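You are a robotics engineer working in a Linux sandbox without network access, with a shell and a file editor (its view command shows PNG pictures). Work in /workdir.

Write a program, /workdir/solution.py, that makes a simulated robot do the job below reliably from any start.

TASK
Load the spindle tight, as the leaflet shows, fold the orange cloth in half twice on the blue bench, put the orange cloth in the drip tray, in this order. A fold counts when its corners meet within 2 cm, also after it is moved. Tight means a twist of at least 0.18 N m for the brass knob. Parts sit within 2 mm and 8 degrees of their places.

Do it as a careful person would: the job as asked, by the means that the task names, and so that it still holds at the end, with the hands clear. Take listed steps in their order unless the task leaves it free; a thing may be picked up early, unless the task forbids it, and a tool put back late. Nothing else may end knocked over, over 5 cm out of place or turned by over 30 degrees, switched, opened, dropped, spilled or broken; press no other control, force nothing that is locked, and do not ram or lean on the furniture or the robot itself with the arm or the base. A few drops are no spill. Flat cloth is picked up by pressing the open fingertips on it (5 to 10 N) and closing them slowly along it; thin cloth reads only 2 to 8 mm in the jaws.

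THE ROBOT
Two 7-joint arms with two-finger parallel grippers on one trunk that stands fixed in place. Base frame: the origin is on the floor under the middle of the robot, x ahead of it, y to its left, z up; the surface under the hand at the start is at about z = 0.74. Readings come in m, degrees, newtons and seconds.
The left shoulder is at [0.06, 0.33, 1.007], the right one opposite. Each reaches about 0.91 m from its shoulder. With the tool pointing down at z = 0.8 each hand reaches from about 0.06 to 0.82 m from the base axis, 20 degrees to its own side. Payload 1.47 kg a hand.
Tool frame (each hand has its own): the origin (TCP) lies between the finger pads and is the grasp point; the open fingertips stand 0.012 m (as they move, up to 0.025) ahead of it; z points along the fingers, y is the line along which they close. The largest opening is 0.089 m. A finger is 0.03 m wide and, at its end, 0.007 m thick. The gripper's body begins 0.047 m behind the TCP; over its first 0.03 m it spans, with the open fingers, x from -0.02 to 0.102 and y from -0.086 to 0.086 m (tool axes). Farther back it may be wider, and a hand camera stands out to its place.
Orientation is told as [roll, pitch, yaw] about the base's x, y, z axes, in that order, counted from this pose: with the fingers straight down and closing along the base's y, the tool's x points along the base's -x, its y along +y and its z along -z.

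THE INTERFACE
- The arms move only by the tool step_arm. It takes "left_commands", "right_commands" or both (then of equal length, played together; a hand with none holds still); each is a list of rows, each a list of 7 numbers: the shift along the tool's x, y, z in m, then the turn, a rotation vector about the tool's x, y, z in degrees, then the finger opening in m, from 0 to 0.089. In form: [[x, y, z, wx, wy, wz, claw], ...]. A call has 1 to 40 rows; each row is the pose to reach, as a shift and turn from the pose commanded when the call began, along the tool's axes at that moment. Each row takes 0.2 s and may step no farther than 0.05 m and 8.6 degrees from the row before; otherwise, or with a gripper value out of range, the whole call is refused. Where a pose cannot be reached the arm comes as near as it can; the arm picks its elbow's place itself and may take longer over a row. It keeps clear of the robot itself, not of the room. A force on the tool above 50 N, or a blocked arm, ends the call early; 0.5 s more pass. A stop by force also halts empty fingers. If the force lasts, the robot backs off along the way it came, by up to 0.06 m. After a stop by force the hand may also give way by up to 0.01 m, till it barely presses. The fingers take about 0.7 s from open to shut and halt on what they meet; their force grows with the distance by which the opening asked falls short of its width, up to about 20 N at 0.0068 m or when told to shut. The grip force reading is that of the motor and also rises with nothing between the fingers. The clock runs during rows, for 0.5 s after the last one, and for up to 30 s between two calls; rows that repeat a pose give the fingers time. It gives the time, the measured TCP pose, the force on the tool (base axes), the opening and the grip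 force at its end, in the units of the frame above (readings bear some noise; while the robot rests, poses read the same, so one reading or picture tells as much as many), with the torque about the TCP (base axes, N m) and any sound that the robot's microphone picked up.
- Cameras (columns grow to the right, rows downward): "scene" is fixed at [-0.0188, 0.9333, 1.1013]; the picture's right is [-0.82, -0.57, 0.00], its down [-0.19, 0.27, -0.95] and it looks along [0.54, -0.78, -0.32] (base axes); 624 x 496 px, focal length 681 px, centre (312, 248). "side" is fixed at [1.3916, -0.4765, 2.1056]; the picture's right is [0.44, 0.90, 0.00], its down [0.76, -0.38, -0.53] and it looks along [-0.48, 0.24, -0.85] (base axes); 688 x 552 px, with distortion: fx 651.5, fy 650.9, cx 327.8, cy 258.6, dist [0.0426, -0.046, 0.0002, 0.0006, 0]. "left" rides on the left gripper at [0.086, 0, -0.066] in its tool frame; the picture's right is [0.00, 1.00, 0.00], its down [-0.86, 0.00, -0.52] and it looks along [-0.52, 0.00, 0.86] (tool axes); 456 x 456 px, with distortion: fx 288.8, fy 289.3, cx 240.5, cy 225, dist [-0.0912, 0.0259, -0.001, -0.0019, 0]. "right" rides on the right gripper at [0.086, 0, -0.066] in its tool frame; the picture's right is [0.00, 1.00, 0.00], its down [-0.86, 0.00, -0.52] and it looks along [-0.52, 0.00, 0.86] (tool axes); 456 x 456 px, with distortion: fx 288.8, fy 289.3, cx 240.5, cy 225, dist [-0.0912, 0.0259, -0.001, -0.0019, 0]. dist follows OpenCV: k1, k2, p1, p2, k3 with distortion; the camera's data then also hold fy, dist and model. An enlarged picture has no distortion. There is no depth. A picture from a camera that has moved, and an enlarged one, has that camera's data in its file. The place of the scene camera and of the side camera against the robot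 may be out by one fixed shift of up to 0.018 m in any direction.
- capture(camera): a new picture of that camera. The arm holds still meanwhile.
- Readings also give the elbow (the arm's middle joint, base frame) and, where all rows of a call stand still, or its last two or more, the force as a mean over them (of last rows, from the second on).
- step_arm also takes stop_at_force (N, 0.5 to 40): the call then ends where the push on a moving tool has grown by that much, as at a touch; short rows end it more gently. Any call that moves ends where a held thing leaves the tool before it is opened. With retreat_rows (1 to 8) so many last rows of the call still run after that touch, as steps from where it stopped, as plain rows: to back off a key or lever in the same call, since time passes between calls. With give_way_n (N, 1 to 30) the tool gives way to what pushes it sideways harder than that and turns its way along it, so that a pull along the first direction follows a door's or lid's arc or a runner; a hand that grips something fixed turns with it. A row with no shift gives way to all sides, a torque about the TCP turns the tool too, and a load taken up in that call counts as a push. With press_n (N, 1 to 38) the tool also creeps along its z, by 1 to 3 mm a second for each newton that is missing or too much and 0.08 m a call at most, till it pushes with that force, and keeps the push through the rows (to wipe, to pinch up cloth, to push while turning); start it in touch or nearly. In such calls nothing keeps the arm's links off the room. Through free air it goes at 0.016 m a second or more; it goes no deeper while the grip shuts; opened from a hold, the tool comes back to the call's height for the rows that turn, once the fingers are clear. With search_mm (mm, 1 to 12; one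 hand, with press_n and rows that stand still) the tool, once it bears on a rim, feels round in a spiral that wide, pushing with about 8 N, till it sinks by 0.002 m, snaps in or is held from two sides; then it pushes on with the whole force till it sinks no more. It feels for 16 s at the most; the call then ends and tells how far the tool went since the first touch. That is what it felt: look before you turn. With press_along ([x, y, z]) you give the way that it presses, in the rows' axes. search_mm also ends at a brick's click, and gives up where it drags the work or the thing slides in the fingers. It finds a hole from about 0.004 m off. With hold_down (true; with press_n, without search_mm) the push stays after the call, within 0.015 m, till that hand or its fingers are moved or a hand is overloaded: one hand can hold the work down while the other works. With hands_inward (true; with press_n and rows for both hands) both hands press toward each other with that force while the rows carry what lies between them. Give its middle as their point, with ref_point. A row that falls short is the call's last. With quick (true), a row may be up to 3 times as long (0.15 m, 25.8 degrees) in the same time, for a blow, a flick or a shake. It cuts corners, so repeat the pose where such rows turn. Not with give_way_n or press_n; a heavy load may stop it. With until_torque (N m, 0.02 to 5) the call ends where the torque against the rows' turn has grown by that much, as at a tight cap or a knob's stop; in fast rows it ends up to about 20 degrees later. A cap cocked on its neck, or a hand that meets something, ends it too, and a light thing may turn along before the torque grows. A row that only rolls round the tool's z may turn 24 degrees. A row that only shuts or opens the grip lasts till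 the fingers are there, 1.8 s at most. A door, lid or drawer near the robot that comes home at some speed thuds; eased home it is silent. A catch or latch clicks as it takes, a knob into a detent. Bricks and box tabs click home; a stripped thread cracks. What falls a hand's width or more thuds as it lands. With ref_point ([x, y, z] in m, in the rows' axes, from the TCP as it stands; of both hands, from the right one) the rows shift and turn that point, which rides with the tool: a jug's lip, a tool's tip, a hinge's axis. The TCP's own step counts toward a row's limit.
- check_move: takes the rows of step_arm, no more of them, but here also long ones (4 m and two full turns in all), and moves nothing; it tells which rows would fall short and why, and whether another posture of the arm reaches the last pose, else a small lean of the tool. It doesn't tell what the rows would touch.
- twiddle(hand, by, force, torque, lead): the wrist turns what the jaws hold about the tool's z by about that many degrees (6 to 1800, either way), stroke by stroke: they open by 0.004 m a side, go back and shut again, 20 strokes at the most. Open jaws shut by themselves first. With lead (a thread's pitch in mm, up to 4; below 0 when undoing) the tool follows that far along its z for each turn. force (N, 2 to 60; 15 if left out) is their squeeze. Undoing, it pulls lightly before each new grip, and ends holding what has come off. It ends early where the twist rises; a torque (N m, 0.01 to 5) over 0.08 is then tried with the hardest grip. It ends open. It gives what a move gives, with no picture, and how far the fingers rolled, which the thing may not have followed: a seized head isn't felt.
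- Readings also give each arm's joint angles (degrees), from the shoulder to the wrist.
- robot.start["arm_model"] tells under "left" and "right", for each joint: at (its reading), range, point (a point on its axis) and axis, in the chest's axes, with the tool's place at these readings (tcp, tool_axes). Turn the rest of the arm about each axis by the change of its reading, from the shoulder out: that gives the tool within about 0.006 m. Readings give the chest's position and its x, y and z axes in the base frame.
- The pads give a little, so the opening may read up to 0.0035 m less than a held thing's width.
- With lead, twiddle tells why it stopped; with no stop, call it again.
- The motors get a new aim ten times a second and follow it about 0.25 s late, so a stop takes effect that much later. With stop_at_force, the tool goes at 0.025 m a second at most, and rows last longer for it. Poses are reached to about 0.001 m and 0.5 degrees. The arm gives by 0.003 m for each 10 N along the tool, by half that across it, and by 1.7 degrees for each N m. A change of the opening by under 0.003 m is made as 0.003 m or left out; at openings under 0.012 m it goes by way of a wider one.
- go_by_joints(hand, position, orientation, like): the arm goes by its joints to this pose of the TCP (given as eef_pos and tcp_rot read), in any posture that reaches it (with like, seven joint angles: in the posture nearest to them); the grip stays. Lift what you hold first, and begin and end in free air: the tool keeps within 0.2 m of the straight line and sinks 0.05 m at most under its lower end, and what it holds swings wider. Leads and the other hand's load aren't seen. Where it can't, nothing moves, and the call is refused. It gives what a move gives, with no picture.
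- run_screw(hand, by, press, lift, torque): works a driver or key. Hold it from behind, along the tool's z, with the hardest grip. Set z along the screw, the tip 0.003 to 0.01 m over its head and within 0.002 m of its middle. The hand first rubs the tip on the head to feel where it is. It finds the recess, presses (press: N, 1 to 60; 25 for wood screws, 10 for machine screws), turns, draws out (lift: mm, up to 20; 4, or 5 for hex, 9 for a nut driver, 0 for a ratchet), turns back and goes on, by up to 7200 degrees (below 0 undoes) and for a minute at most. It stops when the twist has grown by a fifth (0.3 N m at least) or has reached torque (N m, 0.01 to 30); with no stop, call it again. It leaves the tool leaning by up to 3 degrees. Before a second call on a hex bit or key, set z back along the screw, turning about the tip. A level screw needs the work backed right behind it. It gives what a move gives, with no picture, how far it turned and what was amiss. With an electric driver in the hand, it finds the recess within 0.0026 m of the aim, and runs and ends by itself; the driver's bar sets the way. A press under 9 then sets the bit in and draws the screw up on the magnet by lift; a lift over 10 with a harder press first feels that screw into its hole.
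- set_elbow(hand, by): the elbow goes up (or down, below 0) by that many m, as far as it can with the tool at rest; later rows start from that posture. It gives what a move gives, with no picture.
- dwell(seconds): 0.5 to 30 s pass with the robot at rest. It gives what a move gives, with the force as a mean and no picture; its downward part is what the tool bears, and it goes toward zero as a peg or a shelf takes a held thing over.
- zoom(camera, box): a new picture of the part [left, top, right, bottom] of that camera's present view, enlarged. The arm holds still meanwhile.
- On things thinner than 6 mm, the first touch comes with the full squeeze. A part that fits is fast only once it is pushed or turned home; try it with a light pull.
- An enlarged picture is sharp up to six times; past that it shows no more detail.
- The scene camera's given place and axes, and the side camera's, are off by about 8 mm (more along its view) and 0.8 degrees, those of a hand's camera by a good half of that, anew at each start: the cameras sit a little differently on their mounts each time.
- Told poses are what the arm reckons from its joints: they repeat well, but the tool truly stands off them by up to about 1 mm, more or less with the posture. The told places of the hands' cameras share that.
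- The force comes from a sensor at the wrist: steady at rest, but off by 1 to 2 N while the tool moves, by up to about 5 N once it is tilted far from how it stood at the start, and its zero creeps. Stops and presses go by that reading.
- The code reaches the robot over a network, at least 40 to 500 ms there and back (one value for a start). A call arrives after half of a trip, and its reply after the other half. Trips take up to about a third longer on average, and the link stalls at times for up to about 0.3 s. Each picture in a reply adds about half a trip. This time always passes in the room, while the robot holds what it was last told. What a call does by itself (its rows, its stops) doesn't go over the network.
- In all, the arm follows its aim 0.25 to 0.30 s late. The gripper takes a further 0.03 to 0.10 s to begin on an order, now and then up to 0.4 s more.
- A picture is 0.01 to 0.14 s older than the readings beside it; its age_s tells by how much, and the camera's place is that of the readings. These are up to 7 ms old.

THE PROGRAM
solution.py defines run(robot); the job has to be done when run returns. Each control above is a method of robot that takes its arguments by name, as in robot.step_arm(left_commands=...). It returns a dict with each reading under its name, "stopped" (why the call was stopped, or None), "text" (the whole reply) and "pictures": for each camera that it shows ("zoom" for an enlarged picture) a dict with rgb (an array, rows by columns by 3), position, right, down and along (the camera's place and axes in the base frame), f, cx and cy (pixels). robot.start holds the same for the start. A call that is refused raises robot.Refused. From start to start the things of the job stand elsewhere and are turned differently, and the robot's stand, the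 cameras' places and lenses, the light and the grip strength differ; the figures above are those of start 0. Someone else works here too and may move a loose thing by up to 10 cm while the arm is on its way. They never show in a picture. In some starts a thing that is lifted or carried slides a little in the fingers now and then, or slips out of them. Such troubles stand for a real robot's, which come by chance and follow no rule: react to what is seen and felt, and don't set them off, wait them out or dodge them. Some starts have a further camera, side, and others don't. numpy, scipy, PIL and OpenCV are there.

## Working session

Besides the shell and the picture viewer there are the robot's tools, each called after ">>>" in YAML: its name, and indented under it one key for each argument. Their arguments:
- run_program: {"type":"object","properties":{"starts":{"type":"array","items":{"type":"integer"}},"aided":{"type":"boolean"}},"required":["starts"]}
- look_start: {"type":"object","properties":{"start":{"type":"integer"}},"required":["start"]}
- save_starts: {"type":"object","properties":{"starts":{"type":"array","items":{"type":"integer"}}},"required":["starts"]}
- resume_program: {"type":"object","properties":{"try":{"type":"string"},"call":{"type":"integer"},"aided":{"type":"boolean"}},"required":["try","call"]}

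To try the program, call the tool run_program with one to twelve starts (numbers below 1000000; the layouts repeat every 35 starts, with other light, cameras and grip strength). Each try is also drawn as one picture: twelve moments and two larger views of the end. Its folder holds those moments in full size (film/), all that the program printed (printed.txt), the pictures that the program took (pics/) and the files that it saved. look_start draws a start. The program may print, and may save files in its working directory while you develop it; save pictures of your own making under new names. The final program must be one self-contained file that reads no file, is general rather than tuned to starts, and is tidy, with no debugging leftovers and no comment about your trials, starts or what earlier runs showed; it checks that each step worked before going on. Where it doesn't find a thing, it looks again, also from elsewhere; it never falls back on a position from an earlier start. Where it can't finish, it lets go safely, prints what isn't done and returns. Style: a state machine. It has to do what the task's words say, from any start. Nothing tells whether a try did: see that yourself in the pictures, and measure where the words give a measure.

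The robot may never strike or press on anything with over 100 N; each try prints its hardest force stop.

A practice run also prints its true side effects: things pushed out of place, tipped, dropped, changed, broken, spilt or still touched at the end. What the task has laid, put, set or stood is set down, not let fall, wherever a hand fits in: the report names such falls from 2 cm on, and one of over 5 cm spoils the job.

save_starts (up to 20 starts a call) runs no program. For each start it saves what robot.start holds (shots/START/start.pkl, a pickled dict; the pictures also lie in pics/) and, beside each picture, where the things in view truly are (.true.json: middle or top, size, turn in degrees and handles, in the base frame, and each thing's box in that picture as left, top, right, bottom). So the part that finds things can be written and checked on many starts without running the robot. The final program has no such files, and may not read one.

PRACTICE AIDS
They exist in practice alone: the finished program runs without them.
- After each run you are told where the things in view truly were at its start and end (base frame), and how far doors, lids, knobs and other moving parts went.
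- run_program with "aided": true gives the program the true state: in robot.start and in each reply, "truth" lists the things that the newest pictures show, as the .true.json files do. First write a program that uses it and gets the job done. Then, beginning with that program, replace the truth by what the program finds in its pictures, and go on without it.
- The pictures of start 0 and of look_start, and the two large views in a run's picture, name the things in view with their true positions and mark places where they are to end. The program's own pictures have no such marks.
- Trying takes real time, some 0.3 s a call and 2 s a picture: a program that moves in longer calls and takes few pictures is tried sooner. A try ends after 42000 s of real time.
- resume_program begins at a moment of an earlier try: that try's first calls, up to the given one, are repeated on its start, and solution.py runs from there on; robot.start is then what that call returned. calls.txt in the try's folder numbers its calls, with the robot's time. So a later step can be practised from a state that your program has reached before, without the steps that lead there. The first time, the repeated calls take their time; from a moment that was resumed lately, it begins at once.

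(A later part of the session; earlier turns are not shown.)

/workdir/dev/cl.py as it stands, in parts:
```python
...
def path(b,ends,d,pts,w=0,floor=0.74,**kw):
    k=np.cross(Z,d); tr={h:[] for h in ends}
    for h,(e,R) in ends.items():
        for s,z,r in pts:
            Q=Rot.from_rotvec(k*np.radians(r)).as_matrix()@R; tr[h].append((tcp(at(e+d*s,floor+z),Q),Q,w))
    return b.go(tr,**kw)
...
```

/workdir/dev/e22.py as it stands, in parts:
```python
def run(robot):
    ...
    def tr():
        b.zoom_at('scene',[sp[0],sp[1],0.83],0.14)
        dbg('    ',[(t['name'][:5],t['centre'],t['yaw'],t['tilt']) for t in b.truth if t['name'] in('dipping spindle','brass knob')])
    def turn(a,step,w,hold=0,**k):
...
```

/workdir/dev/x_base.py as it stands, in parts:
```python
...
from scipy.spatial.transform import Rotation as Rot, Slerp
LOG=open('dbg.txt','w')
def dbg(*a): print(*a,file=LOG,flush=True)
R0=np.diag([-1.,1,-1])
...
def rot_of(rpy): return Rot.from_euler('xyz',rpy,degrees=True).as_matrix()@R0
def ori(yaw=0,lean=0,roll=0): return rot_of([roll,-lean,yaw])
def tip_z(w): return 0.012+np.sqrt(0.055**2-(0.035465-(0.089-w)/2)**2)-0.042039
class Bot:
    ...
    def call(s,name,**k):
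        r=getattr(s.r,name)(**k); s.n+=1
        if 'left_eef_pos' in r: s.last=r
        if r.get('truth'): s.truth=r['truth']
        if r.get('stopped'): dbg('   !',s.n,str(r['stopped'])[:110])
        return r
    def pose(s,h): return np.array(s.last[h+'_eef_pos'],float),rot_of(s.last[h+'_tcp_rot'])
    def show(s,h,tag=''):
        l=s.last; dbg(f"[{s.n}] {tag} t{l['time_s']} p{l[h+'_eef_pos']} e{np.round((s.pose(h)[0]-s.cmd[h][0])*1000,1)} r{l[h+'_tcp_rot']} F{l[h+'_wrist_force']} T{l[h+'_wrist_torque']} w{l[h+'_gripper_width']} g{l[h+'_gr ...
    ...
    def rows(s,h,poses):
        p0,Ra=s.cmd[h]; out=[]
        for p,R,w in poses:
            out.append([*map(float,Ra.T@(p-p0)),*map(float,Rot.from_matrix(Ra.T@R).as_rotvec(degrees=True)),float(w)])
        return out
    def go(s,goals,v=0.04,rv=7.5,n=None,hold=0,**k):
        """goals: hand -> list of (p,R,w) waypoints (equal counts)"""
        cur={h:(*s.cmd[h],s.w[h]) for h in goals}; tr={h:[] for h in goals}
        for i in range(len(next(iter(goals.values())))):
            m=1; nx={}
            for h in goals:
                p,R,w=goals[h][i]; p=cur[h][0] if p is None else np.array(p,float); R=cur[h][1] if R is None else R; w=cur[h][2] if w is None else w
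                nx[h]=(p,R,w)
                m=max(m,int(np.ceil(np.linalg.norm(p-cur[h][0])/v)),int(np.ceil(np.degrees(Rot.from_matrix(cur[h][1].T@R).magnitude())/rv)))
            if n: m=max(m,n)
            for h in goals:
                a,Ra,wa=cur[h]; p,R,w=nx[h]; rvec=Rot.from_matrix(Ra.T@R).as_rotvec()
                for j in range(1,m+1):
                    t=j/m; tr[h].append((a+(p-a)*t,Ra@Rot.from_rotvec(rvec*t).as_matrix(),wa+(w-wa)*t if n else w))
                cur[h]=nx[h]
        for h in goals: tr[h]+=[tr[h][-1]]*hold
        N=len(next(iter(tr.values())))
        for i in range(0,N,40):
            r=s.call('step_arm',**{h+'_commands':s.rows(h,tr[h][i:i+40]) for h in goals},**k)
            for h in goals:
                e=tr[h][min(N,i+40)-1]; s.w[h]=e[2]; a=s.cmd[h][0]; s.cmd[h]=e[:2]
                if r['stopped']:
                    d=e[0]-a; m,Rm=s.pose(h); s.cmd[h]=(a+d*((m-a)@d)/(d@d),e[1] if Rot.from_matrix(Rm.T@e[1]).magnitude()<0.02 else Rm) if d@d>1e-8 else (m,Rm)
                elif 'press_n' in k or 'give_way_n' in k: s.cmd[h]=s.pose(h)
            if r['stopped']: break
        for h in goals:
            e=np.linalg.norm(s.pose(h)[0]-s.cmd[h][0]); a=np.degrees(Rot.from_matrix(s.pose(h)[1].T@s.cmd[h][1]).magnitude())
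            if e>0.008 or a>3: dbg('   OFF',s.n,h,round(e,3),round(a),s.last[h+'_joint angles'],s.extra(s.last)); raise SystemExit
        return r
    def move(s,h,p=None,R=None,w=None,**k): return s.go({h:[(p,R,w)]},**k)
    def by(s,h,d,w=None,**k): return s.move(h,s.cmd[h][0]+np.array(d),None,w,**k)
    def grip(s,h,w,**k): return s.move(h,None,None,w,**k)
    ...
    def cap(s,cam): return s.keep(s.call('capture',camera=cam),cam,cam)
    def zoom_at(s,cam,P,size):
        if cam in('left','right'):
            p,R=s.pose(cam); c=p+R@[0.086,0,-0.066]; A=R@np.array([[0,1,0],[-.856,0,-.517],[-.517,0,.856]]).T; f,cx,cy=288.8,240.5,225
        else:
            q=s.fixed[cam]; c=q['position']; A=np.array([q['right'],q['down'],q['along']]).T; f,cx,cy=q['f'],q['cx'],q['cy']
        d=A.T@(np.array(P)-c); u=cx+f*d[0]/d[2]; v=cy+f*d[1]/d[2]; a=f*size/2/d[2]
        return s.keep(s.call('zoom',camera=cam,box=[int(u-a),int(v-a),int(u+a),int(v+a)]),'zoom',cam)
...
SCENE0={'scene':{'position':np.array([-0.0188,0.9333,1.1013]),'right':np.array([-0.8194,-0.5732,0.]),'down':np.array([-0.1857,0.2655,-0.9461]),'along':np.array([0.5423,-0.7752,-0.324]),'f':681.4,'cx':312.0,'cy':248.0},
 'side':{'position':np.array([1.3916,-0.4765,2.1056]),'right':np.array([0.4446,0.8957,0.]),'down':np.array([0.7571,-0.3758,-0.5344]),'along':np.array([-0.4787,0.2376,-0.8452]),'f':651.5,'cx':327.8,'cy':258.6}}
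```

```bash
cd /workdir && cat > dev/kin.py <<'E'
class Arm:
    def __init__(s,start,h):
        m=start['arm_model'][h]; s.m=m
        C=np.array(start['chest axes']).T; c=np.array(start['chest position'])
        s.at=np.array(m['at'],float); s.range=np.array(m['range'],float)
        s.point=np.array(m['point'])@C.T+c; s.axis=np.array(m['axis'])@C.T; s.axis/=np.linalg.norm(s.axis,axis=1)[:,None]
        s.p=C@m['tcp']+c; s.R=C@np.array(m['tool_axes']).T
    def fk(s,q):
        R=np.eye(3); t=np.zeros(3); P=[]; A=[]
        for Q,p,a in zip(Rot.from_rotvec(s.axis*np.radians(q-s.at)[:,None]).as_matrix(),s.point,s.axis):
            P.append(R@p+t); A.append(R@a); t=t+R@(p-Q@p); R=R@Q
        return R@s.p+t,R@s.R,np.array(P),np.array(A)
    def ik(s,p,R,q0,prior=None,it=60):
        q=np.array(q0,float); prior=q.copy() if prior is None else np.array(prior,float)
        for i in range(it):
            t,Q,P,A=s.fk(q); e=np.r_[p-t,0.3*Rot.from_matrix(R@Q.T).as_rotvec()]
            J=np.vstack([np.cross(A,t-P).T,0.3*A.T]); Ji=J.T@np.linalg.inv(J@J.T+1e-4*np.eye(6))
            d=Ji@e+(np.eye(7)-Ji@J)@np.radians(prior-q)*(0.2 if i<it-10 else 0)
            q=np.clip(q+np.degrees(d*min(1,0.3/np.abs(d).max())),s.range[:,0]+2,s.range[:,1]-2)
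        return q,np.linalg.norm(e)
E
cat > /tmp/t.py <<'E'
exec(open('dev/x_base.py').read().replace("open('dbg.txt','w')","None")); exec(open('dev/kin.py').read())
st=pickle.load(open('shots/0/start.pkl','rb'))
print({k:v for k,v in st['arm_model']['right'].items()})
for h in ('left','right'):
    a=Arm(st,h); t,R,P,A=a.fk(np.array(st[h+'_joint angles'])); print(t,st[h+'_eef_pos'],np.abs(R-rot_of(st[h+'_tcp_rot'])).max())
a=Arm(st,'right')
t,R,P,A=a.fk(np.array([0,0,0,0,0,0,0.])); print(t,R,P,A,sep='\n')
for n in range(35):
    T=json.load(open(f'shots/{n}/pics/000_scene.true.json'))['things']
    import glob
    T=sum([json.load(open(f))['things'] for f in glob.glob(f'shots/{n}/pics/*.true.json')],[])
    sp=[t for t in T if t['name']=='dipping spindle']
    if not sp: print(n,'none'); continue
    sp=np.array(sp[0]['centre']); d=sp[:2]-[0.06,-0.33]; az=np.degrees(np.arctan2(d[1],d[0])); u=np.r_[d/np.linalg.norm(d),0]
    R=ori(az-180,-68); p=at(sp,0.748)-u*0.012-R@[-0.015,0,tip_z(0.054)]
    q,e=a.ik(p,R,[az,-40,0,90,0,30,0]); t,_,P,A=a.fk(q)
    print(n,sp[:2],round(np.linalg.norm(d),3),round(az),q.round(),round(e,4),P[[3,4,5,6],2])
E
python3 /tmp/t.py
```

```text
{'at': [81.8, -26.84, -49.73, 123.24, -20.74, 75.8, -139.35], 'range': [[-175.0, 175.0], [-116.0, 118.0], [-175.0, 175.0], [-3.0, 181.0], [-175.0, 175.0], [-95.0, 178.0], [-175.0, 175.0]], 'point': [[0.06, -0.33, 0.0], [0.06, -0.33, 0.0], [0.0411, -0.4609, 0.2614], [0.0851, -0.4367, 0.2768], [0.3685, -0.2298, 0.2631], [0.3685, -0.2298, 0.2631], [0.4261, -0.1802, 0.1661]], 'axis': [[0.0, 0.0, 1.0], [-0.9898, 0.1426, 0.0], [-0.0644, -0.4468, 0.8923], [-0.5427, 0.7661, 0.3445], [0.7357, 0.6314, -0.245], [-0.651, 0.7591, 0.0013], [-0.0006, 0.0012, -1.0]], 'slides': [False, False, False, False, False, False, False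], 'tcp': [0.4261, -0.18, 0.0163], 'tool_axes': [[-1.0, 0.0007, 0.0006], [0.0007, 1.0, 0.0012], [-0.0006, 0.0012, -1.0]]}
[0.5831 0.3207 1.008 ] [0.5832, 0.3208, 1.0083] 0.0008990899009603873
[ 0.4261 -0.1796  1.0234] [0.4259, -0.1799, 1.0234] 0.0011165121688543067
[-0.0408 -0.3301  1.8893]
[[-1.      0.0006  0.    ]
 [-0.0006 -1.     -0.    ]
 [ 0.     -0.      1.    ]]
[[ 0.06   -0.3301  1.0069]
 [ 0.06   -0.3301  1.0069]
 [ 0.06   -0.33    1.2999]
 [ 0.1126 -0.33    1.2999]
 [ 0.0351 -0.3301  1.6424]
 [ 0.0351 -0.3301  1.6424]
 [-0.0409 -0.3301  1.7395]]
[[ 0.      0.      1.    ]
 [-0.0004  1.      0.    ]
 [ 0.0001  0.      1.    ]
 [-0.0004  1.      0.    ]
 [ 0.0001  0.      1.    ]
 [-0.0005  1.      0.    ]
 [ 0.     -0.      1.    ]]Traceback (most recent call last):
  File "/tmp/t.py", line 15, in <module>
    R=ori(az-180,-68); p=at(sp,0.748)-u*0.012-R@[-0.015,0,tip_z(0.054)]
                         ^^
NameError: name 'at' is not defined. Did you mean: 'st'?
```

```bash
cd /workdir && sed -i 's/^exec(open(.dev\/x_base.py.).*$/&; at=lambda p,z:np.array([p[0],p[1],z])/; /^print({k/d; /^t,R,P,A=a.fk(np.array(\[0,0/d' /tmp/t.py && python3 /tmp/t.py
```

```text
[0.5831 0.3207 1.008 ] [0.5832, 0.3208, 1.0083] 0.0008990899009603873
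[ 0.4261 -0.1796  1.0234] [0.4259, -0.1799, 1.0234] 0.0011165121688543067
0 [0.558 0.13 ] 0.678 43 [ 43.  57.  -0. 116.   0. -61.  -0.] 0.0 [1.1224 0.7922 0.7922 0.8263]
1 [0.522 0.353] 0.825 56 [ 56.  73.  -0.  76.   0. -36.  -0.] 0.0 [1.0436 0.7922 0.7922 0.8263]
2 [0.548 0.15 ] 0.685 45 [ 45.  57.  -0. 114.   0. -60.  -0.] 0.0 [1.1203 0.7922 0.7922 0.8263]
3 [0.623 0.326] 0.864 49 [ 49.  81.  -0.  58.   0. -27.  -0.] 0.0 [1.0003 0.7922 0.7922 0.8263]
4 [0.346 0.17 ] 0.576 60 [ 60.  53.  -0. 136.   0. -76.   0.] 0.0 [1.1423 0.7922 0.7922 0.8263]
5 [0.577 0.259] 0.784 49 [ 49.  67.  -0.  89.   0. -44.  -0.] 0.0 [1.0739 0.7922 0.7922 0.8263]
6 [0.567 0.241] 0.764 48 [ 48.  64.  -0.  95.   0. -47.  -0.] 0.0 [1.0859 0.7922 0.7922 0.8263]
7 [0.499 0.163] 0.66 48 [ 48.  56.  -0. 120.   0. -64.  -0.] 0.0 [1.1276 0.7922 0.7922 0.8263]
8 [0.332 0.375] 0.756 69 [ 69.  64.  -0.  97.   0. -49.  -0.] 0.0 [1.0902 0.7922 0.7922 0.8263]
9 [0.57  0.218] 0.749 47 [ 47.  63.  -0.  99.   0. -50.  -0.] 0.0 [1.0938 0.7922 0.7922 0.8263]
10 [0.512 0.092] 0.618 43 [ 43.  54.  -0. 128.   0. -70.   0.] 0.0 [1.137  0.7922 0.7922 0.8263]
11 [0.517 0.212] 0.709 50 [ 50.  59.  -0. 109.   0. -56.  -0.] 0.0 [1.1115 0.7922 0.7922 0.8263]
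12 [0.573 0.119] 0.682 41 [ 41.  57.  -0. 115.   0. -60.  -0.] 0.0 [1.1212 0.7922 0.7922 0.8263]
13 [0.447 0.276] 0.719 57 [ 57.  60.  -0. 106.   0. -55.  -0.] 0.0 [1.1074 0.7922 0.7922 0.8263]
14 [0.687 0.16 ] 0.796 38 [ 38.  68.  -0.  86.   0. -42.  -0.] 0.0 [1.0659 0.7922 0.7922 0.8263]
15 [0.559 0.096] 0.656 40 [ 40.  56.  -0. 120.   0. -64.  -0.] 0.0 [1.1287 0.7922 0.7922 0.8263]
16 [0.673 0.193] 0.806 40 [ 40.  70.  -0.  82.   0. -40.  -0.] 0.0 [1.0587 0.7922 0.7922 0.8263]
17 [0.519 0.294] 0.775 54 [ 54.  66.  -0.  92.   0. -46.  -0.] 0.0 [1.0795 0.7922 0.7922 0.8263]
18 [0.496 0.229] 0.709 52 [ 52.  59.  -0. 109.   0. -56.  -0.] 0.0 [1.1115 0.7922 0.7922 0.8263]
19 [0.552 0.344] 0.834 54 [ 54.  74.  -0.  72.   0. -34.  -0.] 0.0 [1.0346 0.7922 0.7922 0.8263]
20 [0.682 0.153] 0.788 38 [ 38.  67.  -0.  88.   0. -43.  -0.] 0.0 [1.0715 0.7922 0.7922 0.8263]
21 [0.578 0.078] 0.659 38 [ 38.  56.  -0. 120.   0. -64.  -0.] 0.0 [1.1278 0.7922 0.7922 0.8263]
22 [0.547 0.163] 0.693 45 [ 45.  58.  -0. 113.   0. -59.  -0.] 0.0 [1.1174 0.7922 0.7922 0.8263]
23 [0.645 0.112] 0.733 37 [ 37.  61.  -0. 103.   0. -52.  -0.] 0.0 [1.1012 0.7922 0.7922 0.8263]
24 [0.473 0.109] 0.603 47 [ 47.  53.  -0. 131.   0. -72.   0.] 0.0 [1.1395 0.7922 0.7922 0.8263]
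25 [0.316 0.334] 0.712 69 [ 69.  59.  -0. 108.   0. -56.  -0.] 0.0 [1.1104 0.7922 0.7922 0.8263]
26 [0.593 0.109] 0.691 39 [ 39.  58.  -0. 113.   0. -59.  -0.] 0.0 [1.1183 0.7922 0.7922 0.8263]
27 [0.676 0.163] 0.789 39 [ 39.  67.  -0.  88.   0. -43.  -0.] 0.0 [1.0705 0.7922 0.7922 0.8263]
28 [0.468 0.16 ] 0.638 50 [ 50.  55.  -0. 124.   0. -67.  -0.] 0.0 [1.1332 0.7922 0.7922 0.8263]
29 [0.425 0.301] 0.729 60 [ 60.  61.  -0. 104.   0. -53.  -0.] 0.0 [1.1031 0.7922 0.7922 0.8263]
30 [0.314 0.337] 0.714 69 [ 69.  60.  -0. 108.   0. -55.  -0.] 0.0 [1.1096 0.7922 0.7922 0.8263]
31 [0.373 0.436] 0.827 68 [ 68.  73.  -0.  75.   0. -36.  -0.] 0.0 [1.0411 0.7922 0.7922 0.8263]
32 [0.373 0.216] 0.629 60 [ 60.  54.  -0. 126.   0. -68.   0.] 0.0 [1.1349 0.7922 0.7922 0.8263]
33 [0.535 0.353] 0.832 55 [ 55.  74.  -0.  73.   0. -35.  -0.] 0.0 [1.037  0.7922 0.7922 0.8263]
34 [0.431 0.261] 0.698 58 [ 58.  58.  -0. 111.   0. -58.  -0.] 0.0 [1.1157 0.7922 0.7922 0.8263]
```

```bash
cd /workdir && cat > dev/e23.py <<'E'
Z=np.array([0,0,1.]); at=lambda p,z:np.array([p[0],p[1],z])
def run(robot):
    H='left'; G='right'; robot.start=robot.dwell(seconds=0.5)
    b=Bot(robot); b.w[H]=0.036; b.fixed=SCENE0; sp=np.array([0.5605,0.1308,0.865]); b.show(H)
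    def tr():
        b.zoom_at('scene',[sp[0]-0.03,sp[1]-0.02,0.83],0.25)
        dbg('    ',[(t['name'][:5],t['centre'],t['yaw'],t['tilt']) for t in b.truth if t['name'] in('dipping spindle','brass knob','small stator','large stator')])
    def turn(a,step,w,hold=0,**k):
        n=int(np.ceil(abs(a)/step)); rows=[[0,0,0,0,0,a*(i+1)/n,w] for i in range(n)]
        b.call('step_arm',left_commands=rows+[rows[-1]]*hold,**k); b.cmd[H]=b.pose(H); l=b.last; dbg('turn',a,l[H+'_eef_pos'],l[H+'_tcp_rot'],l[H+'_wrist_force'],l[H+'_wrist_torque'],l[H+'_gripper_width'],l[G+'_wrist_force'],l[G+'_wrist_torque'])
    d=sp[:2]-[0.06,-0.33]; az=np.degrees(np.arctan2(d[1],d[0])); u=np.r_[d/np.linalg.norm(d),0]
    b.move(H,[*sp[:2],0.8785],ori(az+205),0.036)
    R=ori(az-180,-64); W=0.052; P=at(sp,0.748)-u*0.016-R@[-0.015,0,tip_z(W)]; p=P-u*0.12+Z*0.12
    rpy=Rot.from_matrix(R@R0).as_euler('xyz',degrees=True)
    b.call('go_by_joints',hand=G,position=list(map(float,p)),orientation=list(map(float,rpy)),like=[az,35,0,120,0,-50,0]); b.cmd[G]=(p,R); dbg(b.last[G+'_joint angles'])
    b.move(G,P-u*0.07+Z*0.008,R,W); b.cap(G); b.move(G,P+Z*0.008,v=0.01,stop_at_force=4); b.show(G); dbg(b.last[G+'_joint angles'])
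    b.by(G,-Z*0.015,v=0.002,stop_at_force=3); b.show(G,'touch'); dbg(P)
    b.grip(G,None,hold=8,press_n=22,press_along=list(map(float,R.T@-Z)),hold_down=True); b.show(G,'press'); tr(); b.cap('side')
    turn(0.01,1,0.0,hold=1)
    for i in range(10): turn(4,1.5,0.0,hold=2)
    tr()
    turn(0.01,1,0.036,hold=1); tr()
    turn(0.01,1,0.0,hold=1)
    for i in range(6): turn(-2,1,0.0,hold=2)
    tr()
E
./mk e23; grep -n "134\b" runs/009_start0/calls.txt | head -3
```

```text
89:89 134.5 s step_arm
134:134 225.9 s step_arm
```

>>> resume_program:
  try: "009_start0"
  call: 134
  aided: true

```text
start 0: the program ran to its end; ended at 274 s after 32 calls; force stops 0; side effects: dip spindle is still touched; dip knob is still touched; picture: runs/028_start0/film.png
truly, at the start (base frame, m): dipping spindle middle [0.558, 0.13, 0.795], turned -176.0 degrees; white spacer middle [0.641, 0.12, 0.747], turned -160.0 degrees; large stator middle [0.415, 0.253, 0.75], turned 59.0 degrees; white spacer middle [0.626, 0.206, 0.747], turned 55.0 degrees; medium stator middle [0.47, 0.134, 0.748], turned 82.0 degrees; white spacer middle [0.566, 0.404, 0.747], turned -103.0 degrees; small stator middle [0.426, 0.331, 0.747], turned -12.0 degrees; brass knob middle [0.355, 0.401, 0.751], turned -77.0 degrees; orange cloth middle [0.455, -0.135, 0.741], its own corners [[0.314, 0.017, 0.741], [0.299, -0.271, 0.741], [0.596, -0.287, 0.741], [0.608, -0.003, 0.741]], 100% lying open; blue bench top [0.6, -0.1, 0.74], turned -90.0 degrees; drip tray top [0.495, -0.453, 0.744], turned -82.0 degrees; leaflet middle [0.816, 0.261, 0.873], turned -89.0 degrees; drip tray middle [0.495, -0.453, 0.75], turned -82.0 degrees
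truly, at the end (base frame, m): dipping spindle middle [0.562, 0.132, 0.795], turned 112.0 degrees; white spacer middle [0.562, 0.132, 0.82], turned 36.0 degrees; large stator middle [0.562, 0.132, 0.772], turned -14.0 degrees; white spacer middle [0.562, 0.132, 0.789], turned 15.0 degrees; medium stator middle [0.562, 0.132, 0.804], turned 8.0 degrees; white spacer middle [0.562, 0.132, 0.755], turned -175.0 degrees; small stator middle [0.562, 0.132, 0.834], turned -85.0 degrees; brass knob middle [0.562, 0.132, 0.853], turned 87.0 degrees; orange cloth middle [0.455, -0.135, 0.741], its own corners [[0.314, 0.017, 0.741], [0.299, -0.271, 0.741], [0.596, -0.287, 0.741], [0.608, -0.003, 0.741]], 100% lying open; blue bench top [0.6, -0.1, 0.74], turned -90.0 degrees; drip tray top [0.495, -0.453, 0.744], turned -82.0 degrees; leaflet middle [0.816, 0.261, 0.873], turned -89.0 degrees
```

```bash
cd /workdir && cat runs/028_start0/dbg.txt | cut -c1-250; ls runs/028_start0/pics; python3 - <<'E'
import cv2,glob,numpy as np
fs=sorted(glob.glob('runs/028_start0/pics/*.png'))[-6:-2]
ims=[cv2.resize(cv2.imread(f),(500,450)) for f in fs]
cv2.imwrite('v.png',np.vstack([np.hstack(ims[:2]),np.hstack(ims[2:4])]))
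E
```

```text
[0]  t227.0 p[0.5596, 0.1309, 0.8771] e[0. 0. 0.] r[-0.1, 0.1, 120.0] F[0.2, 0.2, 0.2] T[-0.02, 0.03, 0.01] w0.036 g0.1  []
[43.1, 21.3, -0.4, 151.4, 0.1, -56.8, 0.4]
[5]  t239.8 p[0.5384, 0.1108, 0.7793] e[-0.4 -0.1  0.1] r[-0.4, 64.0, -137.9] F[-0.5, 0.0, 0.4] T[-0.03, -0.01, -0.06] w0.0521 g0.1  []
[42.4, 52.2, 0.4, 118.5, 0.2, -54.7, -0.2]
   ! 6 stopped in row 7 (right hand): the force on the tool changed by as much as was asked; the commanded pose now l
[6] touch t241.7 p[0.5388, 0.111, 0.7714] e[-0.   0.1  0. ] r[-0.3, 64.0, -137.8] F[0.0, 0.3, 1.0] T[-0.04, 0.0, -0.05] w0.0521 g0.1  ['stopped in row 7 (right hand): the force on the tool changed by as much as was asked']
[0.5388 0.1109 0.7712]
[7] press t244.1 p[0.5398, 0.1117, 0.7707] e[0. 0. 0.] r[-0.2, 65.6, -137.8] F[-7.4, -6.5, 22.4] T[0.01, -0.1, -0.09] w0.054 g4.0  []
     [('dippi', [0.562, 0.131, 0.795], 112.0, 0), ('large', [0.561, 0.131, 0.772], -14.0, 0), ('small', [0.561, 0.132, 0.834], -83.0, 0), ('brass', [0.562, 0.131, 0.853], 90.0, 0)]
turn 0.01 [0.5609, 0.1298, 0.8795] [-0.2, -0.1, -112.3] [3.3, -0.7, 0.5] [-0.03, 0.05, 0.01] 0.0259 [-6.6, -6.0, 22.3] [0.02, -0.1, -0.01]
turn 4 [0.5608, 0.1301, 0.8794] [0.0, 0.0, -116.0] [2.1, 0.6, 2.0] [-0.06, -0.01, 0.09] 0.0257 [-6.9, -6.2, 22.6] [0.0, -0.09, -0.03]
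turn 4 [0.5607, 0.13, 0.8793] [-0.1, 0.0, -120.4] [0.4, 1.5, 3.4] [0.08, -0.05, 0.08] 0.0257 [-5.1, -4.9, 21.5] [0.05, -0.12, -0.01]
turn 4 [0.5606, 0.1301, 0.8793] [-0.1, -0.2, -124.2] [2.8, 0.2, 1.6] [-0.04, 0.0, 0.1] 0.0259 [-6.4, -6.0, 22.3] [0.03, -0.13, -0.09]
turn 4 [0.5602, 0.1299, 0.8794] [-0.1, 0.0, -127.9] [0.5, 2.1, 3.4] [-0.06, -0.01, 0.15] 0.0259 [-5.0, -4.9, 21.4] [0.06, -0.12, 0.02]
turn 4 [0.56, 0.13, 0.8793] [-0.1, -0.1, -132.1] [1.7, 0.5, 0.2] [0.12, 0.11, 0.15] 0.0259 [-5.4, -4.8, 21.6] [0.05, -0.12, -0.04]
turn 4 [0.5597, 0.1298, 0.8792] [-0.1, -0.1, -136.1] [-1.1, 0.5, 0.2] [-0.19, -0.02, 0.15] 0.0264 [-6.0, -5.0, 22.0] [0.03, -0.12, -0.22]
turn 4 [0.56, 0.1305, 0.879] [0.0, 0.0, -140.1] [2.2, -0.5, 0.1] [0.13, 0.04, 0.12] 0.0264 [-5.9, -4.9, 21.8] [0.05, -0.13, -0.15]
turn 4 [0.5595, 0.1303, 0.8793] [-0.1, -0.3, -144.2] [1.3, 0.1, -0.1] [0.1, 0.08, 0.11] 0.0264 [-5.9, -5.1, 21.9] [0.05, -0.13, -0.12]
turn 4 [0.5592, 0.1302, 0.8793] [-0.3, -0.4, -148.0] [-2.4, 2.3, 0.5] [0.13, 0.17, 0.1] 0.0264 [-5.2, -4.5, 21.6] [0.05, -0.12, -0.16]
turn 4 [0.5594, 0.1305, 0.8792] [-0.3, -0.6, -152.1] [-3.8, 2.7, 1.7] [0.05, 0.1, 0.1] 0.0259 [-4.7, -4.1, 21.0] [0.09, -0.14, -0.15]
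     [('dippi', [0.562, 0.132, 0.795], 111.0, 0), ('large', [0.562, 0.132, 0.772], -15.0, 0), ('small', [0.562, 0.132, 0.834], -90.0, 0), ('brass', [0.562, 0.132, 0.853], 76.0, 0)]
turn 0.01 [0.5602, 0.13, 0.8795] [-0.2, -0.5, -152.1] [0.4, 0.6, 0.1] [-0.09, 0.06, 0.01] 0.036 [-5.5, -4.7, 21.7] [0.06, -0.13, -0.2]
     [('dippi', [0.562, 0.132, 0.795], 111.0, 0), ('large', [0.562, 0.132, 0.772], -15.0, 0), ('small', [0.562, 0.132, 0.834], -90.0, 0), ('brass', [0.562, 0.132, 0.853], 76.0, 0)]
turn 0.01 [0.5594, 0.1306, 0.8787] [-0.3, -0.5, -152.1] [-2.2, 3.1, 1.4] [-0.1, 0.01, 0.05] 0.0259 [-4.9, -4.1, 21.4] [0.07, -0.12, -0.16]
turn -2 [0.5596, 0.1306, 0.8787] [-0.4, -0.5, -150.8] [-3.0, 2.6, 0.9] [0.1, 0.04, -0.11] 0.0259 [-4.8, -4.3, 21.2] [0.07, -0.14, -0.15]
turn -2 [0.5596, 0.1305, 0.8787] [-0.4, -0.5, -148.8] [-1.7, 3.4, 0.5] [0.01, 0.01, -0.1] 0.0259 [-4.8, -4.6, 21.4] [0.07, -0.12, -0.12]
turn -2 [0.5597, 0.1304, 0.8787] [-0.4, -0.4, -146.4] [-1.4, 3.5, 0.2] [-0.01, -0.01, -0.08] 0.0259 [-4.9, -4.6, 21.5] [0.06, -0.12, -0.12]
turn -2 [0.5597, 0.1303, 0.8787] [-0.4, -0.4, -144.6] [-1.1, 3.2, 0.3] [0.03, 0.04, -0.07] 0.0259 [-5.0, -4.6, 21.5] [0.06, -0.13, -0.13]
turn -2 [0.5598, 0.1302, 0.8787] [-0.4, -0.3, -142.7] [-0.4, 2.5, 0.3] [0.0, 0.04, -0.06] 0.0259 [-5.3, -5.0, 21.7] [0.07, -0.13, -0.15]
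turn -2 [0.5598, 0.1302, 0.8787] [-0.4, -0.2, -140.3] [1.3, 1.6, 0.2] [-0.1, 0.02, -0.03] 0.0259 [-4.6, -4.7, 21.3] [0.08, -0.14, 0.0]
     [('dippi', [0.562, 0.132, 0.795], 112.0, 0), ('large', [0.562, 0.132, 0.772], -14.0, 0), ('small', [0.562, 0.132, 0.834], -85.0, 0), ('brass', [0.562, 0.132, 0.853], 87.0, 0)]
169_right.json
169_right.png
174_zoom.json
174_zoom.png
175_side.json
175_side.png
188_zoom.json
188_zoom.png
190_zoom.json
190_zoom.png
199_zoom.json
199_zoom.png
```

View /workdir/v.png

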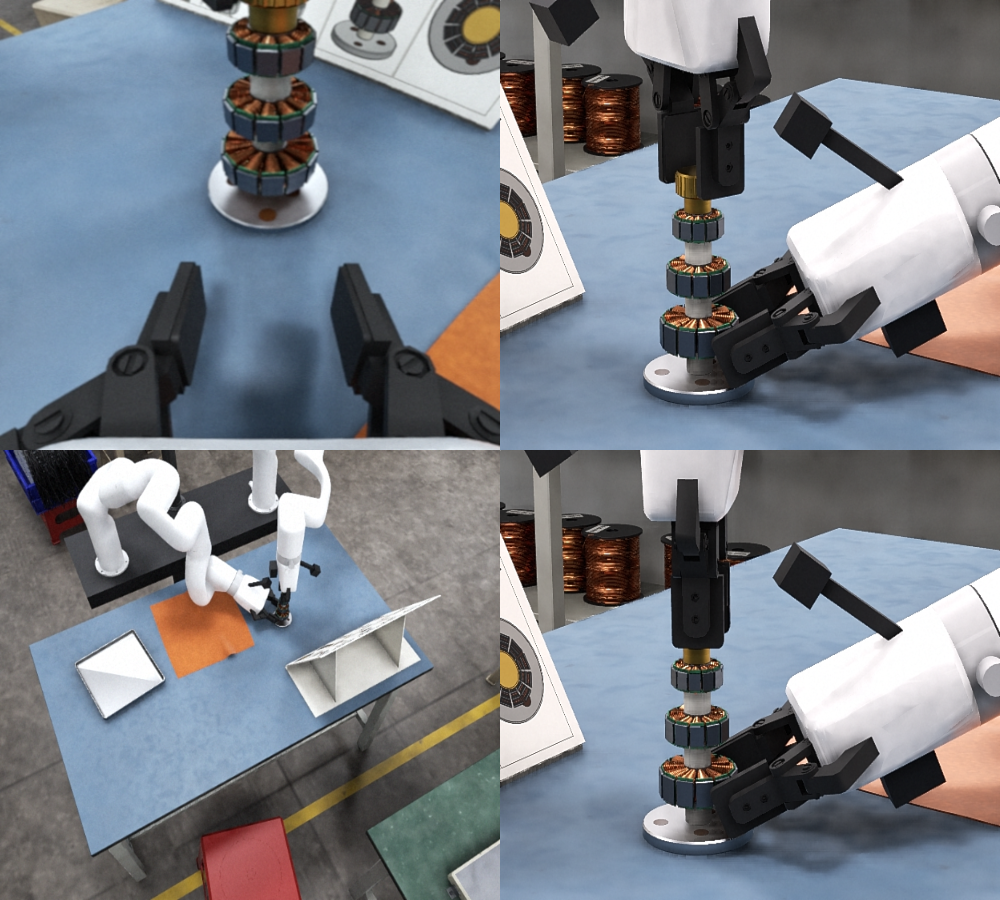

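```bash
cd /workdir && sed -n 133,150p runs/028_start0/calls.txt; cat runs/009_start0/dbg.txt | tail -32 | cut -c1-200
```

```text
133 224.7 s step_arm
134 225.9 s step_arm
135 227.0 s dwell
136 231.2 s step_arm
137 234.8 s go_by_joints
138 236.2 s step_arm
139 236.3 s capture
140 239.8 s step_arm
141 241.7 s step_arm
142 244.1 s step_arm
143 244.2 s zoom
144 244.4 s capture
145 245.6 s step_arm
146 247.3 s step_arm
147 248.9 s step_arm
148 250.5 s step_arm
149 252.1 s step_arm
150 253.7 s step_arm
[17] turn 270 t188.1 p[0.5584, 0.1285, 0.8806] e[0. 0. 0.] r[-0.3, -0.2, -50.2] F[-1.1, -2.3, 3.3] T[-0.07, 0.01, 0.01] w0.0257 g19.7  []
[21] turn 270 t197.9 p[0.5609, 0.1306, 0.879] e[0. 0. 0.] r[0.3, -0.2, -50.1] F[2.2, 1.8, 4.0] T[0.06, 0.01, 0.03] w0.0264 g20.1  []
[25] turn 270 t208.1 p[0.5582, 0.1298, 0.8768] e[0. 0. 0.] r[-0.2, 0.1, -50.2] F[-2.3, 0.3, 4.1] T[0.03, -0.03, 0.02] w0.0257 g20.1  []
[29] turn 270 t216.9 p[0.5602, 0.1307, 0.8751] e[0. 0. 0.] r[-0.1, -0.2, -50.1] F[1.1, 1.9, 3.1] T[0.03, 0.11, 0.02] w0.0264 g19.8  []
[33] turn 270 t223.5 p[0.5599, 0.1316, 0.8775] e[0. 0. 0.] r[-0.1, 0.1, 167.9] F[0.4, 0.9, 0.4] T[0.03, 0.01, -0.02] w0.0257 g19.3  ['stopped in row 3 (left hand): the torque grew by the amount asked;
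     [('dippi', [0.561, 0.131, 0.795], 112.0, 0), ('small', [0.561, 0.131, 0.834], -83.0, 0), ('brass', [0.561, 0.131, 0.853], 90.0, 0)]
[36] turn 48.0 t225.9 p[0.5595, 0.1305, 0.8774] e[0. 0. 0.] r[-0.1, 0.2, 119.7] F[0.3, 0.1, 0.2] T[0.0, 0.04, 0.01] w0.036 g0.0  []
[38] turn 0.01 t229.2 p[0.5607, 0.131, 0.8777] e[0. 0. 0.] r[-0.2, 0.0, 120.0] F[1.1, 3.9, 7.6] T[0.04, 0.06, -0.01] w0.0259 g19.6  []
[39] turn 6 t230.4 p[0.5606, 0.1292, 0.8775] e[0. 0. 0.] r[-0.3, 0.0, 113.9] F[2.7, -0.3, 6.3] T[0.01, -0.03, 0.06] w0.0259 g19.7  []
[40] turn 6 t231.7 p[0.5603, 0.129, 0.8772] e[0. 0. 0.] r[-0.1, 0.1, 108.0] F[1.5, -0.5, 6.3] T[0.03, -0.12, 0.09] w0.0259 g20.1  []
[41] turn 6 t232.9 p[0.5601, 0.1287, 0.877] e[0. 0. 0.] r[-0.2, 0.2, 102.0] F[0.5, 0.6, 8.3] T[0.01, 0.11, 0.09] w0.0257 g20.0  []
[42] turn 6 t234.1 p[0.5598, 0.1286, 0.8769] e[0. 0. 0.] r[-0.3, 0.1, 96.0] F[0.0, -0.4, 8.1] T[-0.07, 0.05, 0.12] w0.0257 g20.0  []
[43] turn 6 t235.4 p[0.5594, 0.1285, 0.8768] e[0. 0. 0.] r[-0.1, 0.0, 90.2] F[0.2, -0.6, 6.5] T[-0.06, -0.04, 0.09] w0.0257 g19.5  []
     [('dippi', [0.559, 0.128, 0.795], 96.0, 0), ('small', [0.559, 0.128, 0.834], -102.0, 0), ('brass', [0.559, 0.128, 0.853], 65.0, 0)]
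[45] turn 0.01 t237.5 p[0.5595, 0.1284, 0.8768] e[0. 0. 0.] r[-0.1, -0.1, 90.0] F[-1.7, 1.6, 14.0] T[0.04, 0.12, 0.04] w0.0257 g20.4  []
[46] turn 6 t238.7 p[0.56, 0.1282, 0.8765] e[0. 0. 0.] r[-0.3, 0.0, 84.2] F[-1.9, 1.4, 13.5] T[-0.04, 0.05, 0.14] w0.0259 g19.7  []
[47] turn 6 t239.9 p[0.5605, 0.1277, 0.8762] e[0. 0. 0.] r[-0.4, 0.0, 78.2] F[0.6, 0.8, 13.3] T[-0.01, 0.08, 0.16] w0.0259 g19.9  []
[48] turn 6 t241.2 p[0.5602, 0.1279, 0.876] e[0. 0. 0.] r[-0.4, 0.0, 72.1] F[-0.4, -0.7, 13.0] T[-0.04, 0.1, 0.16] w0.0259 g19.9  []
[49] turn 6 t242.4 p[0.5606, 0.128, 0.8758] e[0. 0. 0.] r[-0.3, 0.0, 66.5] F[0.4, -0.2, 12.5] T[-0.01, 0.02, 0.16] w0.0259 g20.0  []
[50] turn 6 t243.6 p[0.5602, 0.128, 0.8751] e[0. 0. 0.] r[-0.3, 0.1, 60.2] F[-0.4, -0.7, 12.9] T[-0.02, -0.01, 0.23] w0.0264 g19.5  []
     [('dippi', [0.56, 0.127, 0.795], 79.0, 0), ('small', [0.56, 0.128, 0.834], -123.0, 0), ('brass', [0.56, 0.127, 0.853], 42.0, 0)]
[53] turn 0.01 t246.0 p[0.5588, 0.1303, 0.8689] e[0. 0. 0.] r[0.0, -0.1, 60.0] F[0.2, 0.1, 0.5] T[-0.01, 0.03, 0.01] w0.0365 g0.0  []
[55] turn 0.01 t249.4 p[0.5611, 0.1296, 0.8688] e[0. 0. 0.] r[-0.4, -0.2, 60.1] F[1.3, 0.9, 13.9] T[-0.01, 0.07, 0.04] w0.0259 g19.6  []
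[56] turn -2 t250.4 p[0.5611, 0.1296, 0.8686] e[0. 0. 0.] r[-0.2, 0.1, 61.7] F[1.3, 1.0, 13.4] T[-0.06, -0.03, -0.05] w0.0259 g19.9  []
[57] turn -2 t251.4 p[0.5611, 0.1294, 0.8683] e[0. 0. 0.] r[-0.4, 0.0, 63.8] F[1.9, 0.4, 13.8] T[-0.01, 0.05, -0.08] w0.0259 g20.0  []
[58] turn -2 t252.5 p[0.561, 0.1293, 0.868] e[0. 0. 0.] r[-0.2, 0.0, 65.5] F[1.8, 0.6, 13.7] T[-0.01, 0.0, -0.05] w0.0257 g20.1  []
[59] turn -2 t253.5 p[0.5607, 0.1293, 0.8678] e[0. 0. 0.] r[-0.4, 0.1, 67.5] F[2.2, 0.5, 13.3] T[-0.01, 0.01, -0.07] w0.0257 g20.1  []
[60] turn -2 t254.5 p[0.5606, 0.1293, 0.8675] e[0. 0. 0.] r[-0.4, -0.1, 69.4] F[0.1, 0.2, 13.4] T[0.05, 0.05, -0.1] w0.0257 g19.9  []
[61] turn -2 t255.5 p[0.5604, 0.1294, 0.8671] e[0. 0. 0.] r[-0.1, -0.1, 71.6] F[0.3, 0.7, 13.3] T[0.0, 0.0, -0.13] w0.0257 g19.5  []
[62] turn -2 t256.6 p[0.5603, 0.1293, 0.8669] e[0. 0. 0.] r[-0.3, 0.1, 73.5] F[0.2, 0.2, 13.5] T[0.04, 0.1, -0.11] w0.0257 g19.3  []
[63] turn -2 t257.7 p[0.5603, 0.1293, 0.8668] e[0. 0. 0.] r[-0.1, 0.0, 75.4] F[-0.2, 1.2, 14.1] T[-0.01, 0.02, -0.09] w0.0257 g19.5  []
     [('dippi', [0.56, 0.127, 0.795], 80.0, 0), ('small', [0.56, 0.128, 0.834], -119.0, 0), ('brass', [0.56, 0.127, 0.853], 47.0, 0)]
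```

```bash
cd /workdir && cat > dev/e24.py <<'E'
Z=np.array([0,0,1.]); at=lambda p,z:np.array([p[0],p[1],z])
def run(robot):
    H='left'; G='right'; robot.start=robot.dwell(seconds=0.5)
    b=Bot(robot); b.w[H]=0.036; b.fixed=SCENE0; sp=np.array([0.5615,0.131,0.865]); b.show(H)
    def tr():
        b.zoom_at('scene',[sp[0],sp[1],0.85],0.07)
        dbg('    ',[(t['name'][:5],t['centre'],t['yaw'],t['tilt']) for t in b.truth if t['name'] in('dipping spindle','brass knob','small stator','medium stator')])
    b.move(H,[*sp[:2],0.876],None,0.036)
    for tq in (0.12,0.2,0.25,0.3,0.4):
        r=b.call('twiddle',hand=H,by=120,force=60,torque=tq,lead=1.25); b.show(H,f'tw {tq}'); dbg([x for x in r['text'].split('\n') if not x.startswith(('left_','right_','time_s','chest'))]); tr()
E
./mk e24
```

```text
(no output)
```

>>> resume_program:
  try: "028_start0"
  call: 142
  aided: true

```text
start 0: the program ran to its end; ended at 316 s after 12 calls; force stops 0; side effects: dip spindle is still touched; picture: runs/029_start0/film.png
truly, at the start (base frame, m): dipping spindle middle [0.558, 0.13, 0.795], turned -176.0 degrees; white spacer middle [0.641, 0.12, 0.747], turned -160.0 degrees; large stator middle [0.415, 0.253, 0.75], turned 59.0 degrees; white spacer middle [0.626, 0.206, 0.747], turned 55.0 degrees; medium stator middle [0.47, 0.134, 0.748], turned 82.0 degrees; white spacer middle [0.566, 0.404, 0.747], turned -103.0 degrees; small stator middle [0.426, 0.331, 0.747], turned -12.0 degrees; brass knob middle [0.355, 0.401, 0.751], turned -77.0 degrees; orange cloth middle [0.455, -0.135, 0.741], its own corners [[0.314, 0.017, 0.741], [0.299, -0.271, 0.741], [0.596, -0.287, 0.741], [0.608, -0.003, 0.741]], 100% lying open; blue bench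 top [0.6, -0.1, 0.74], turned -90.0 degrees; drip tray top [0.495, -0.453, 0.744], turned -82.0 degrees; leaflet middle [0.816, 0.261, 0.873], turned -89.0 degrees; drip tray middle [0.495, -0.453, 0.75], turned -82.0 degrees
truly, at the end (base frame, m): dipping spindle middle [0.563, 0.133, 0.795], turned 111.0 degrees; white spacer middle [0.563, 0.133, 0.82], turned 32.0 degrees; large stator middle [0.563, 0.133, 0.772], turned -15.0 degrees; white spacer middle [0.563, 0.133, 0.789], turned 13.0 degrees; medium stator middle [0.563, 0.133, 0.804], turned 5.0 degrees; white spacer middle [0.563, 0.133, 0.755], turned -176.0 degrees; small stator middle [0.563, 0.133, 0.834], turned -90.0 degrees; brass knob middle [0.563, 0.133, 0.853], turned 69.0 degrees; orange cloth middle [0.455, -0.135, 0.741], its own corners [[0.314, 0.017, 0.741], [0.299, -0.271, 0.741], [0.596, -0.287, 0.741], [0.608, -0.003, 0.741]], 100% lying open; blue bench top [0.6, -0.1, 0.74], turned -90.0 degrees; drip tray top [0.495, -0.453, 0.744], turned -82.0 degrees; leaflet middle [0.816, 0.261, 0.873], turned -89.0 degrees
```

```bash
cd /workdir && cat runs/029_start0/dbg.txt | cut -c1-450
```

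```text
[0]  t245.2 p[0.5601, 0.13, 0.8789] e[0. 0. 0.] r[-0.3, -0.1, -112.3] F[0.2, 0.2, -0.1] T[-0.02, 0.03, 0.01] w0.036 g0.0  []
   ! 2 the twist at the wrist rose to the torque asked for
[2] tw 0.12 t258.6 p[0.5618, 0.1319, 0.8775] e[0.3 0.9 1.5] r[-0.2, 0.2, -114.6] F[0.2, 0.2, 0.4] T[-0.02, 0.03, 0.01] w0.0391 g0.1  ['fingers rolled: 1.0', 'strokes: 2', 'stopped: the twist at the wrist rose to the torque asked for']
['fingers rolled: 1.0', 'strokes: 2', 'stopped: the twist at the wrist rose to the torque asked for']
     [('dippi', [0.562, 0.132, 0.795], 112.0, 0), ('mediu', [0.562, 0.132, 0.804], 9.0, 0), ('small', [0.562, 0.132, 0.834], -83.0, 0), ('brass', [0.562, 0.132, 0.853], 90.0, 0)]
   ! 4 the twist at the wrist rose to the torque asked for
[4] tw 0.2 t271.4 p[0.5612, 0.1312, 0.8769] e[-0.3  0.2  0.9] r[0.1, 0.4, -122.8] F[0.3, 0.2, 0.1] T[-0.03, 0.04, 0.01] w0.0391 g0.1  ['fingers rolled: 1.0', 'strokes: 2', 'stopped: the twist at the wrist rose to the torque asked for']
['fingers rolled: 1.0', 'strokes: 2', 'stopped: the twist at the wrist rose to the torque asked for']
     [('dippi', [0.562, 0.132, 0.795], 112.0, 0), ('mediu', [0.562, 0.133, 0.804], 9.0, 0), ('small', [0.562, 0.132, 0.834], -83.0, 0), ('brass', [0.562, 0.132, 0.853], 83.0, 0)]
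   ! 6 the twist at the wrist rose to the torque asked for
[6] tw 0.25 t284.6 p[0.5612, 0.1312, 0.8771] e[-0.3  0.2  1.1] r[0.2, 0.9, -129.3] F[0.4, 0.3, 0.6] T[-0.03, 0.07, 0.01] w0.0391 g0.1  ['fingers rolled: 1.0', 'strokes: 2', 'stopped: the twist at the wrist rose to the torque asked for']
['fingers rolled: 1.0', 'strokes: 2', 'stopped: the twist at the wrist rose to the torque asked for']
     [('dippi', [0.563, 0.133, 0.795], 112.0, 0), ('mediu', [0.562, 0.133, 0.804], 9.0, 0), ('small', [0.562, 0.133, 0.834], -84.0, 0), ('brass', [0.563, 0.133, 0.853], 77.0, 0)]
[8] tw 0.3 t305.1 p[0.562, 0.1334, 0.8767] e[0.5 2.4 0.7] r[-0.9, 0.1, 133.1] F[0.4, 0.5, 0.3] T[-0.06, 0.06, 0.01] w0.0391 g0.1  ['fingers rolled: 120.0', 'strokes: 3']
['fingers rolled: 120.0', 'strokes: 3']
     [('dippi', [0.563, 0.133, 0.795], 111.0, 0), ('mediu', [0.563, 0.133, 0.804], 6.0, 0), ('small', [0.563, 0.133, 0.834], -88.0, 0), ('brass', [0.563, 0.133, 0.853], 72.0, 0)]
[10] tw 0.4 t315.6 p[0.5637, 0.1332, 0.8773] e[2.2 2.2 1.3] r[0.3, -0.8, 13.0] F[0.5, 0.6, 0.4] T[-0.08, 0.08, 0.01] w0.0391 g0.1  ['fingers rolled: 120.0', 'strokes: 2']
['fingers rolled: 120.0', 'strokes: 2']
     [('dippi', [0.563, 0.133, 0.795], 111.0, 0), ('mediu', [0.563, 0.133, 0.804], 5.0, 0), ('small', [0.563, 0.133, 0.834], -90.0, 0), ('brass', [0.563, 0.133, 0.853], 69.0, 0)]
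```

```bash
cd /workdir && cat > dev/truth.py <<'E'
import json,glob,numpy as np
def things(n):
    out=[]
    for k in (n,n+35):
        for f in sorted(glob.glob(f'/workdir/shots/{k}/pics/*.true.json')):
            for t in json.load(open(f))['things']:
                key=(t['name'],tuple(t.get('centre',t.get('top'))))
                if key not in [o[0] for o in out]: out.append((key,t))
        break
    return [o[1] for o in out]
E
python3 - <<'E'
import sys; sys.path.insert(0,'dev')
from truth import *
for n in range(35):
    T=things(n); g=lambda s:[t for t in T if s in t['name'] and 'centre' in t]
    P=g('spacer')+g('stator')+g('knob'); sh=np.array([0.06,0.33]); d=lambda t:np.linalg.norm(np.array(t['centre'][:2])-sh)
    lf=g('leaflet')[0]; a=np.radians(lf['yaw']+90); nrm=np.array([np.cos(a),np.sin(a)]); e=np.array(lf['centre'][:2])-nrm*0.0965; tn=np.array([-nrm[1],nrm[0]])
    def gap(p): 
        p=np.array(p[:2])-e; return np.hypot(max(0,-p@nrm),max(0,abs(p@tn)-0.21))
    sp=g('spindle'); c=g('cloth')
    print(n,len(P),'far %.3f near %.3f'%(max(map(d,P)),min(map(d,P))),'knob',[round(d(t),3) for t in g('knob')],'leaf gap part %.3f'%min(gap(t['centre']) for t in P),'sp',[round(gap(t['centre']),3) for t in sp],'cloth',[round(min(gap(q) for q in np.vstack([x['corners'],(np.array(x['corners'])+np.roll(x['corners'],1,0))/2])),3) for x in c],'leaf',e.round(2),round(lf['yaw']+90),'cl',c[0]['centre'][:2])
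E
```

```text
0 7 far 0.618 near 0.303 knob [np.float64(0.303)] leaf gap part 0.081 sp [np.float64(0.164)] cloth [np.float64(0.127)] leaf [0.72 0.26] 1 cl [0.455, -0.135]Traceback (most recent call last):
  File "<stdin>", line 6, in <module>
IndexError: list index out of range
```

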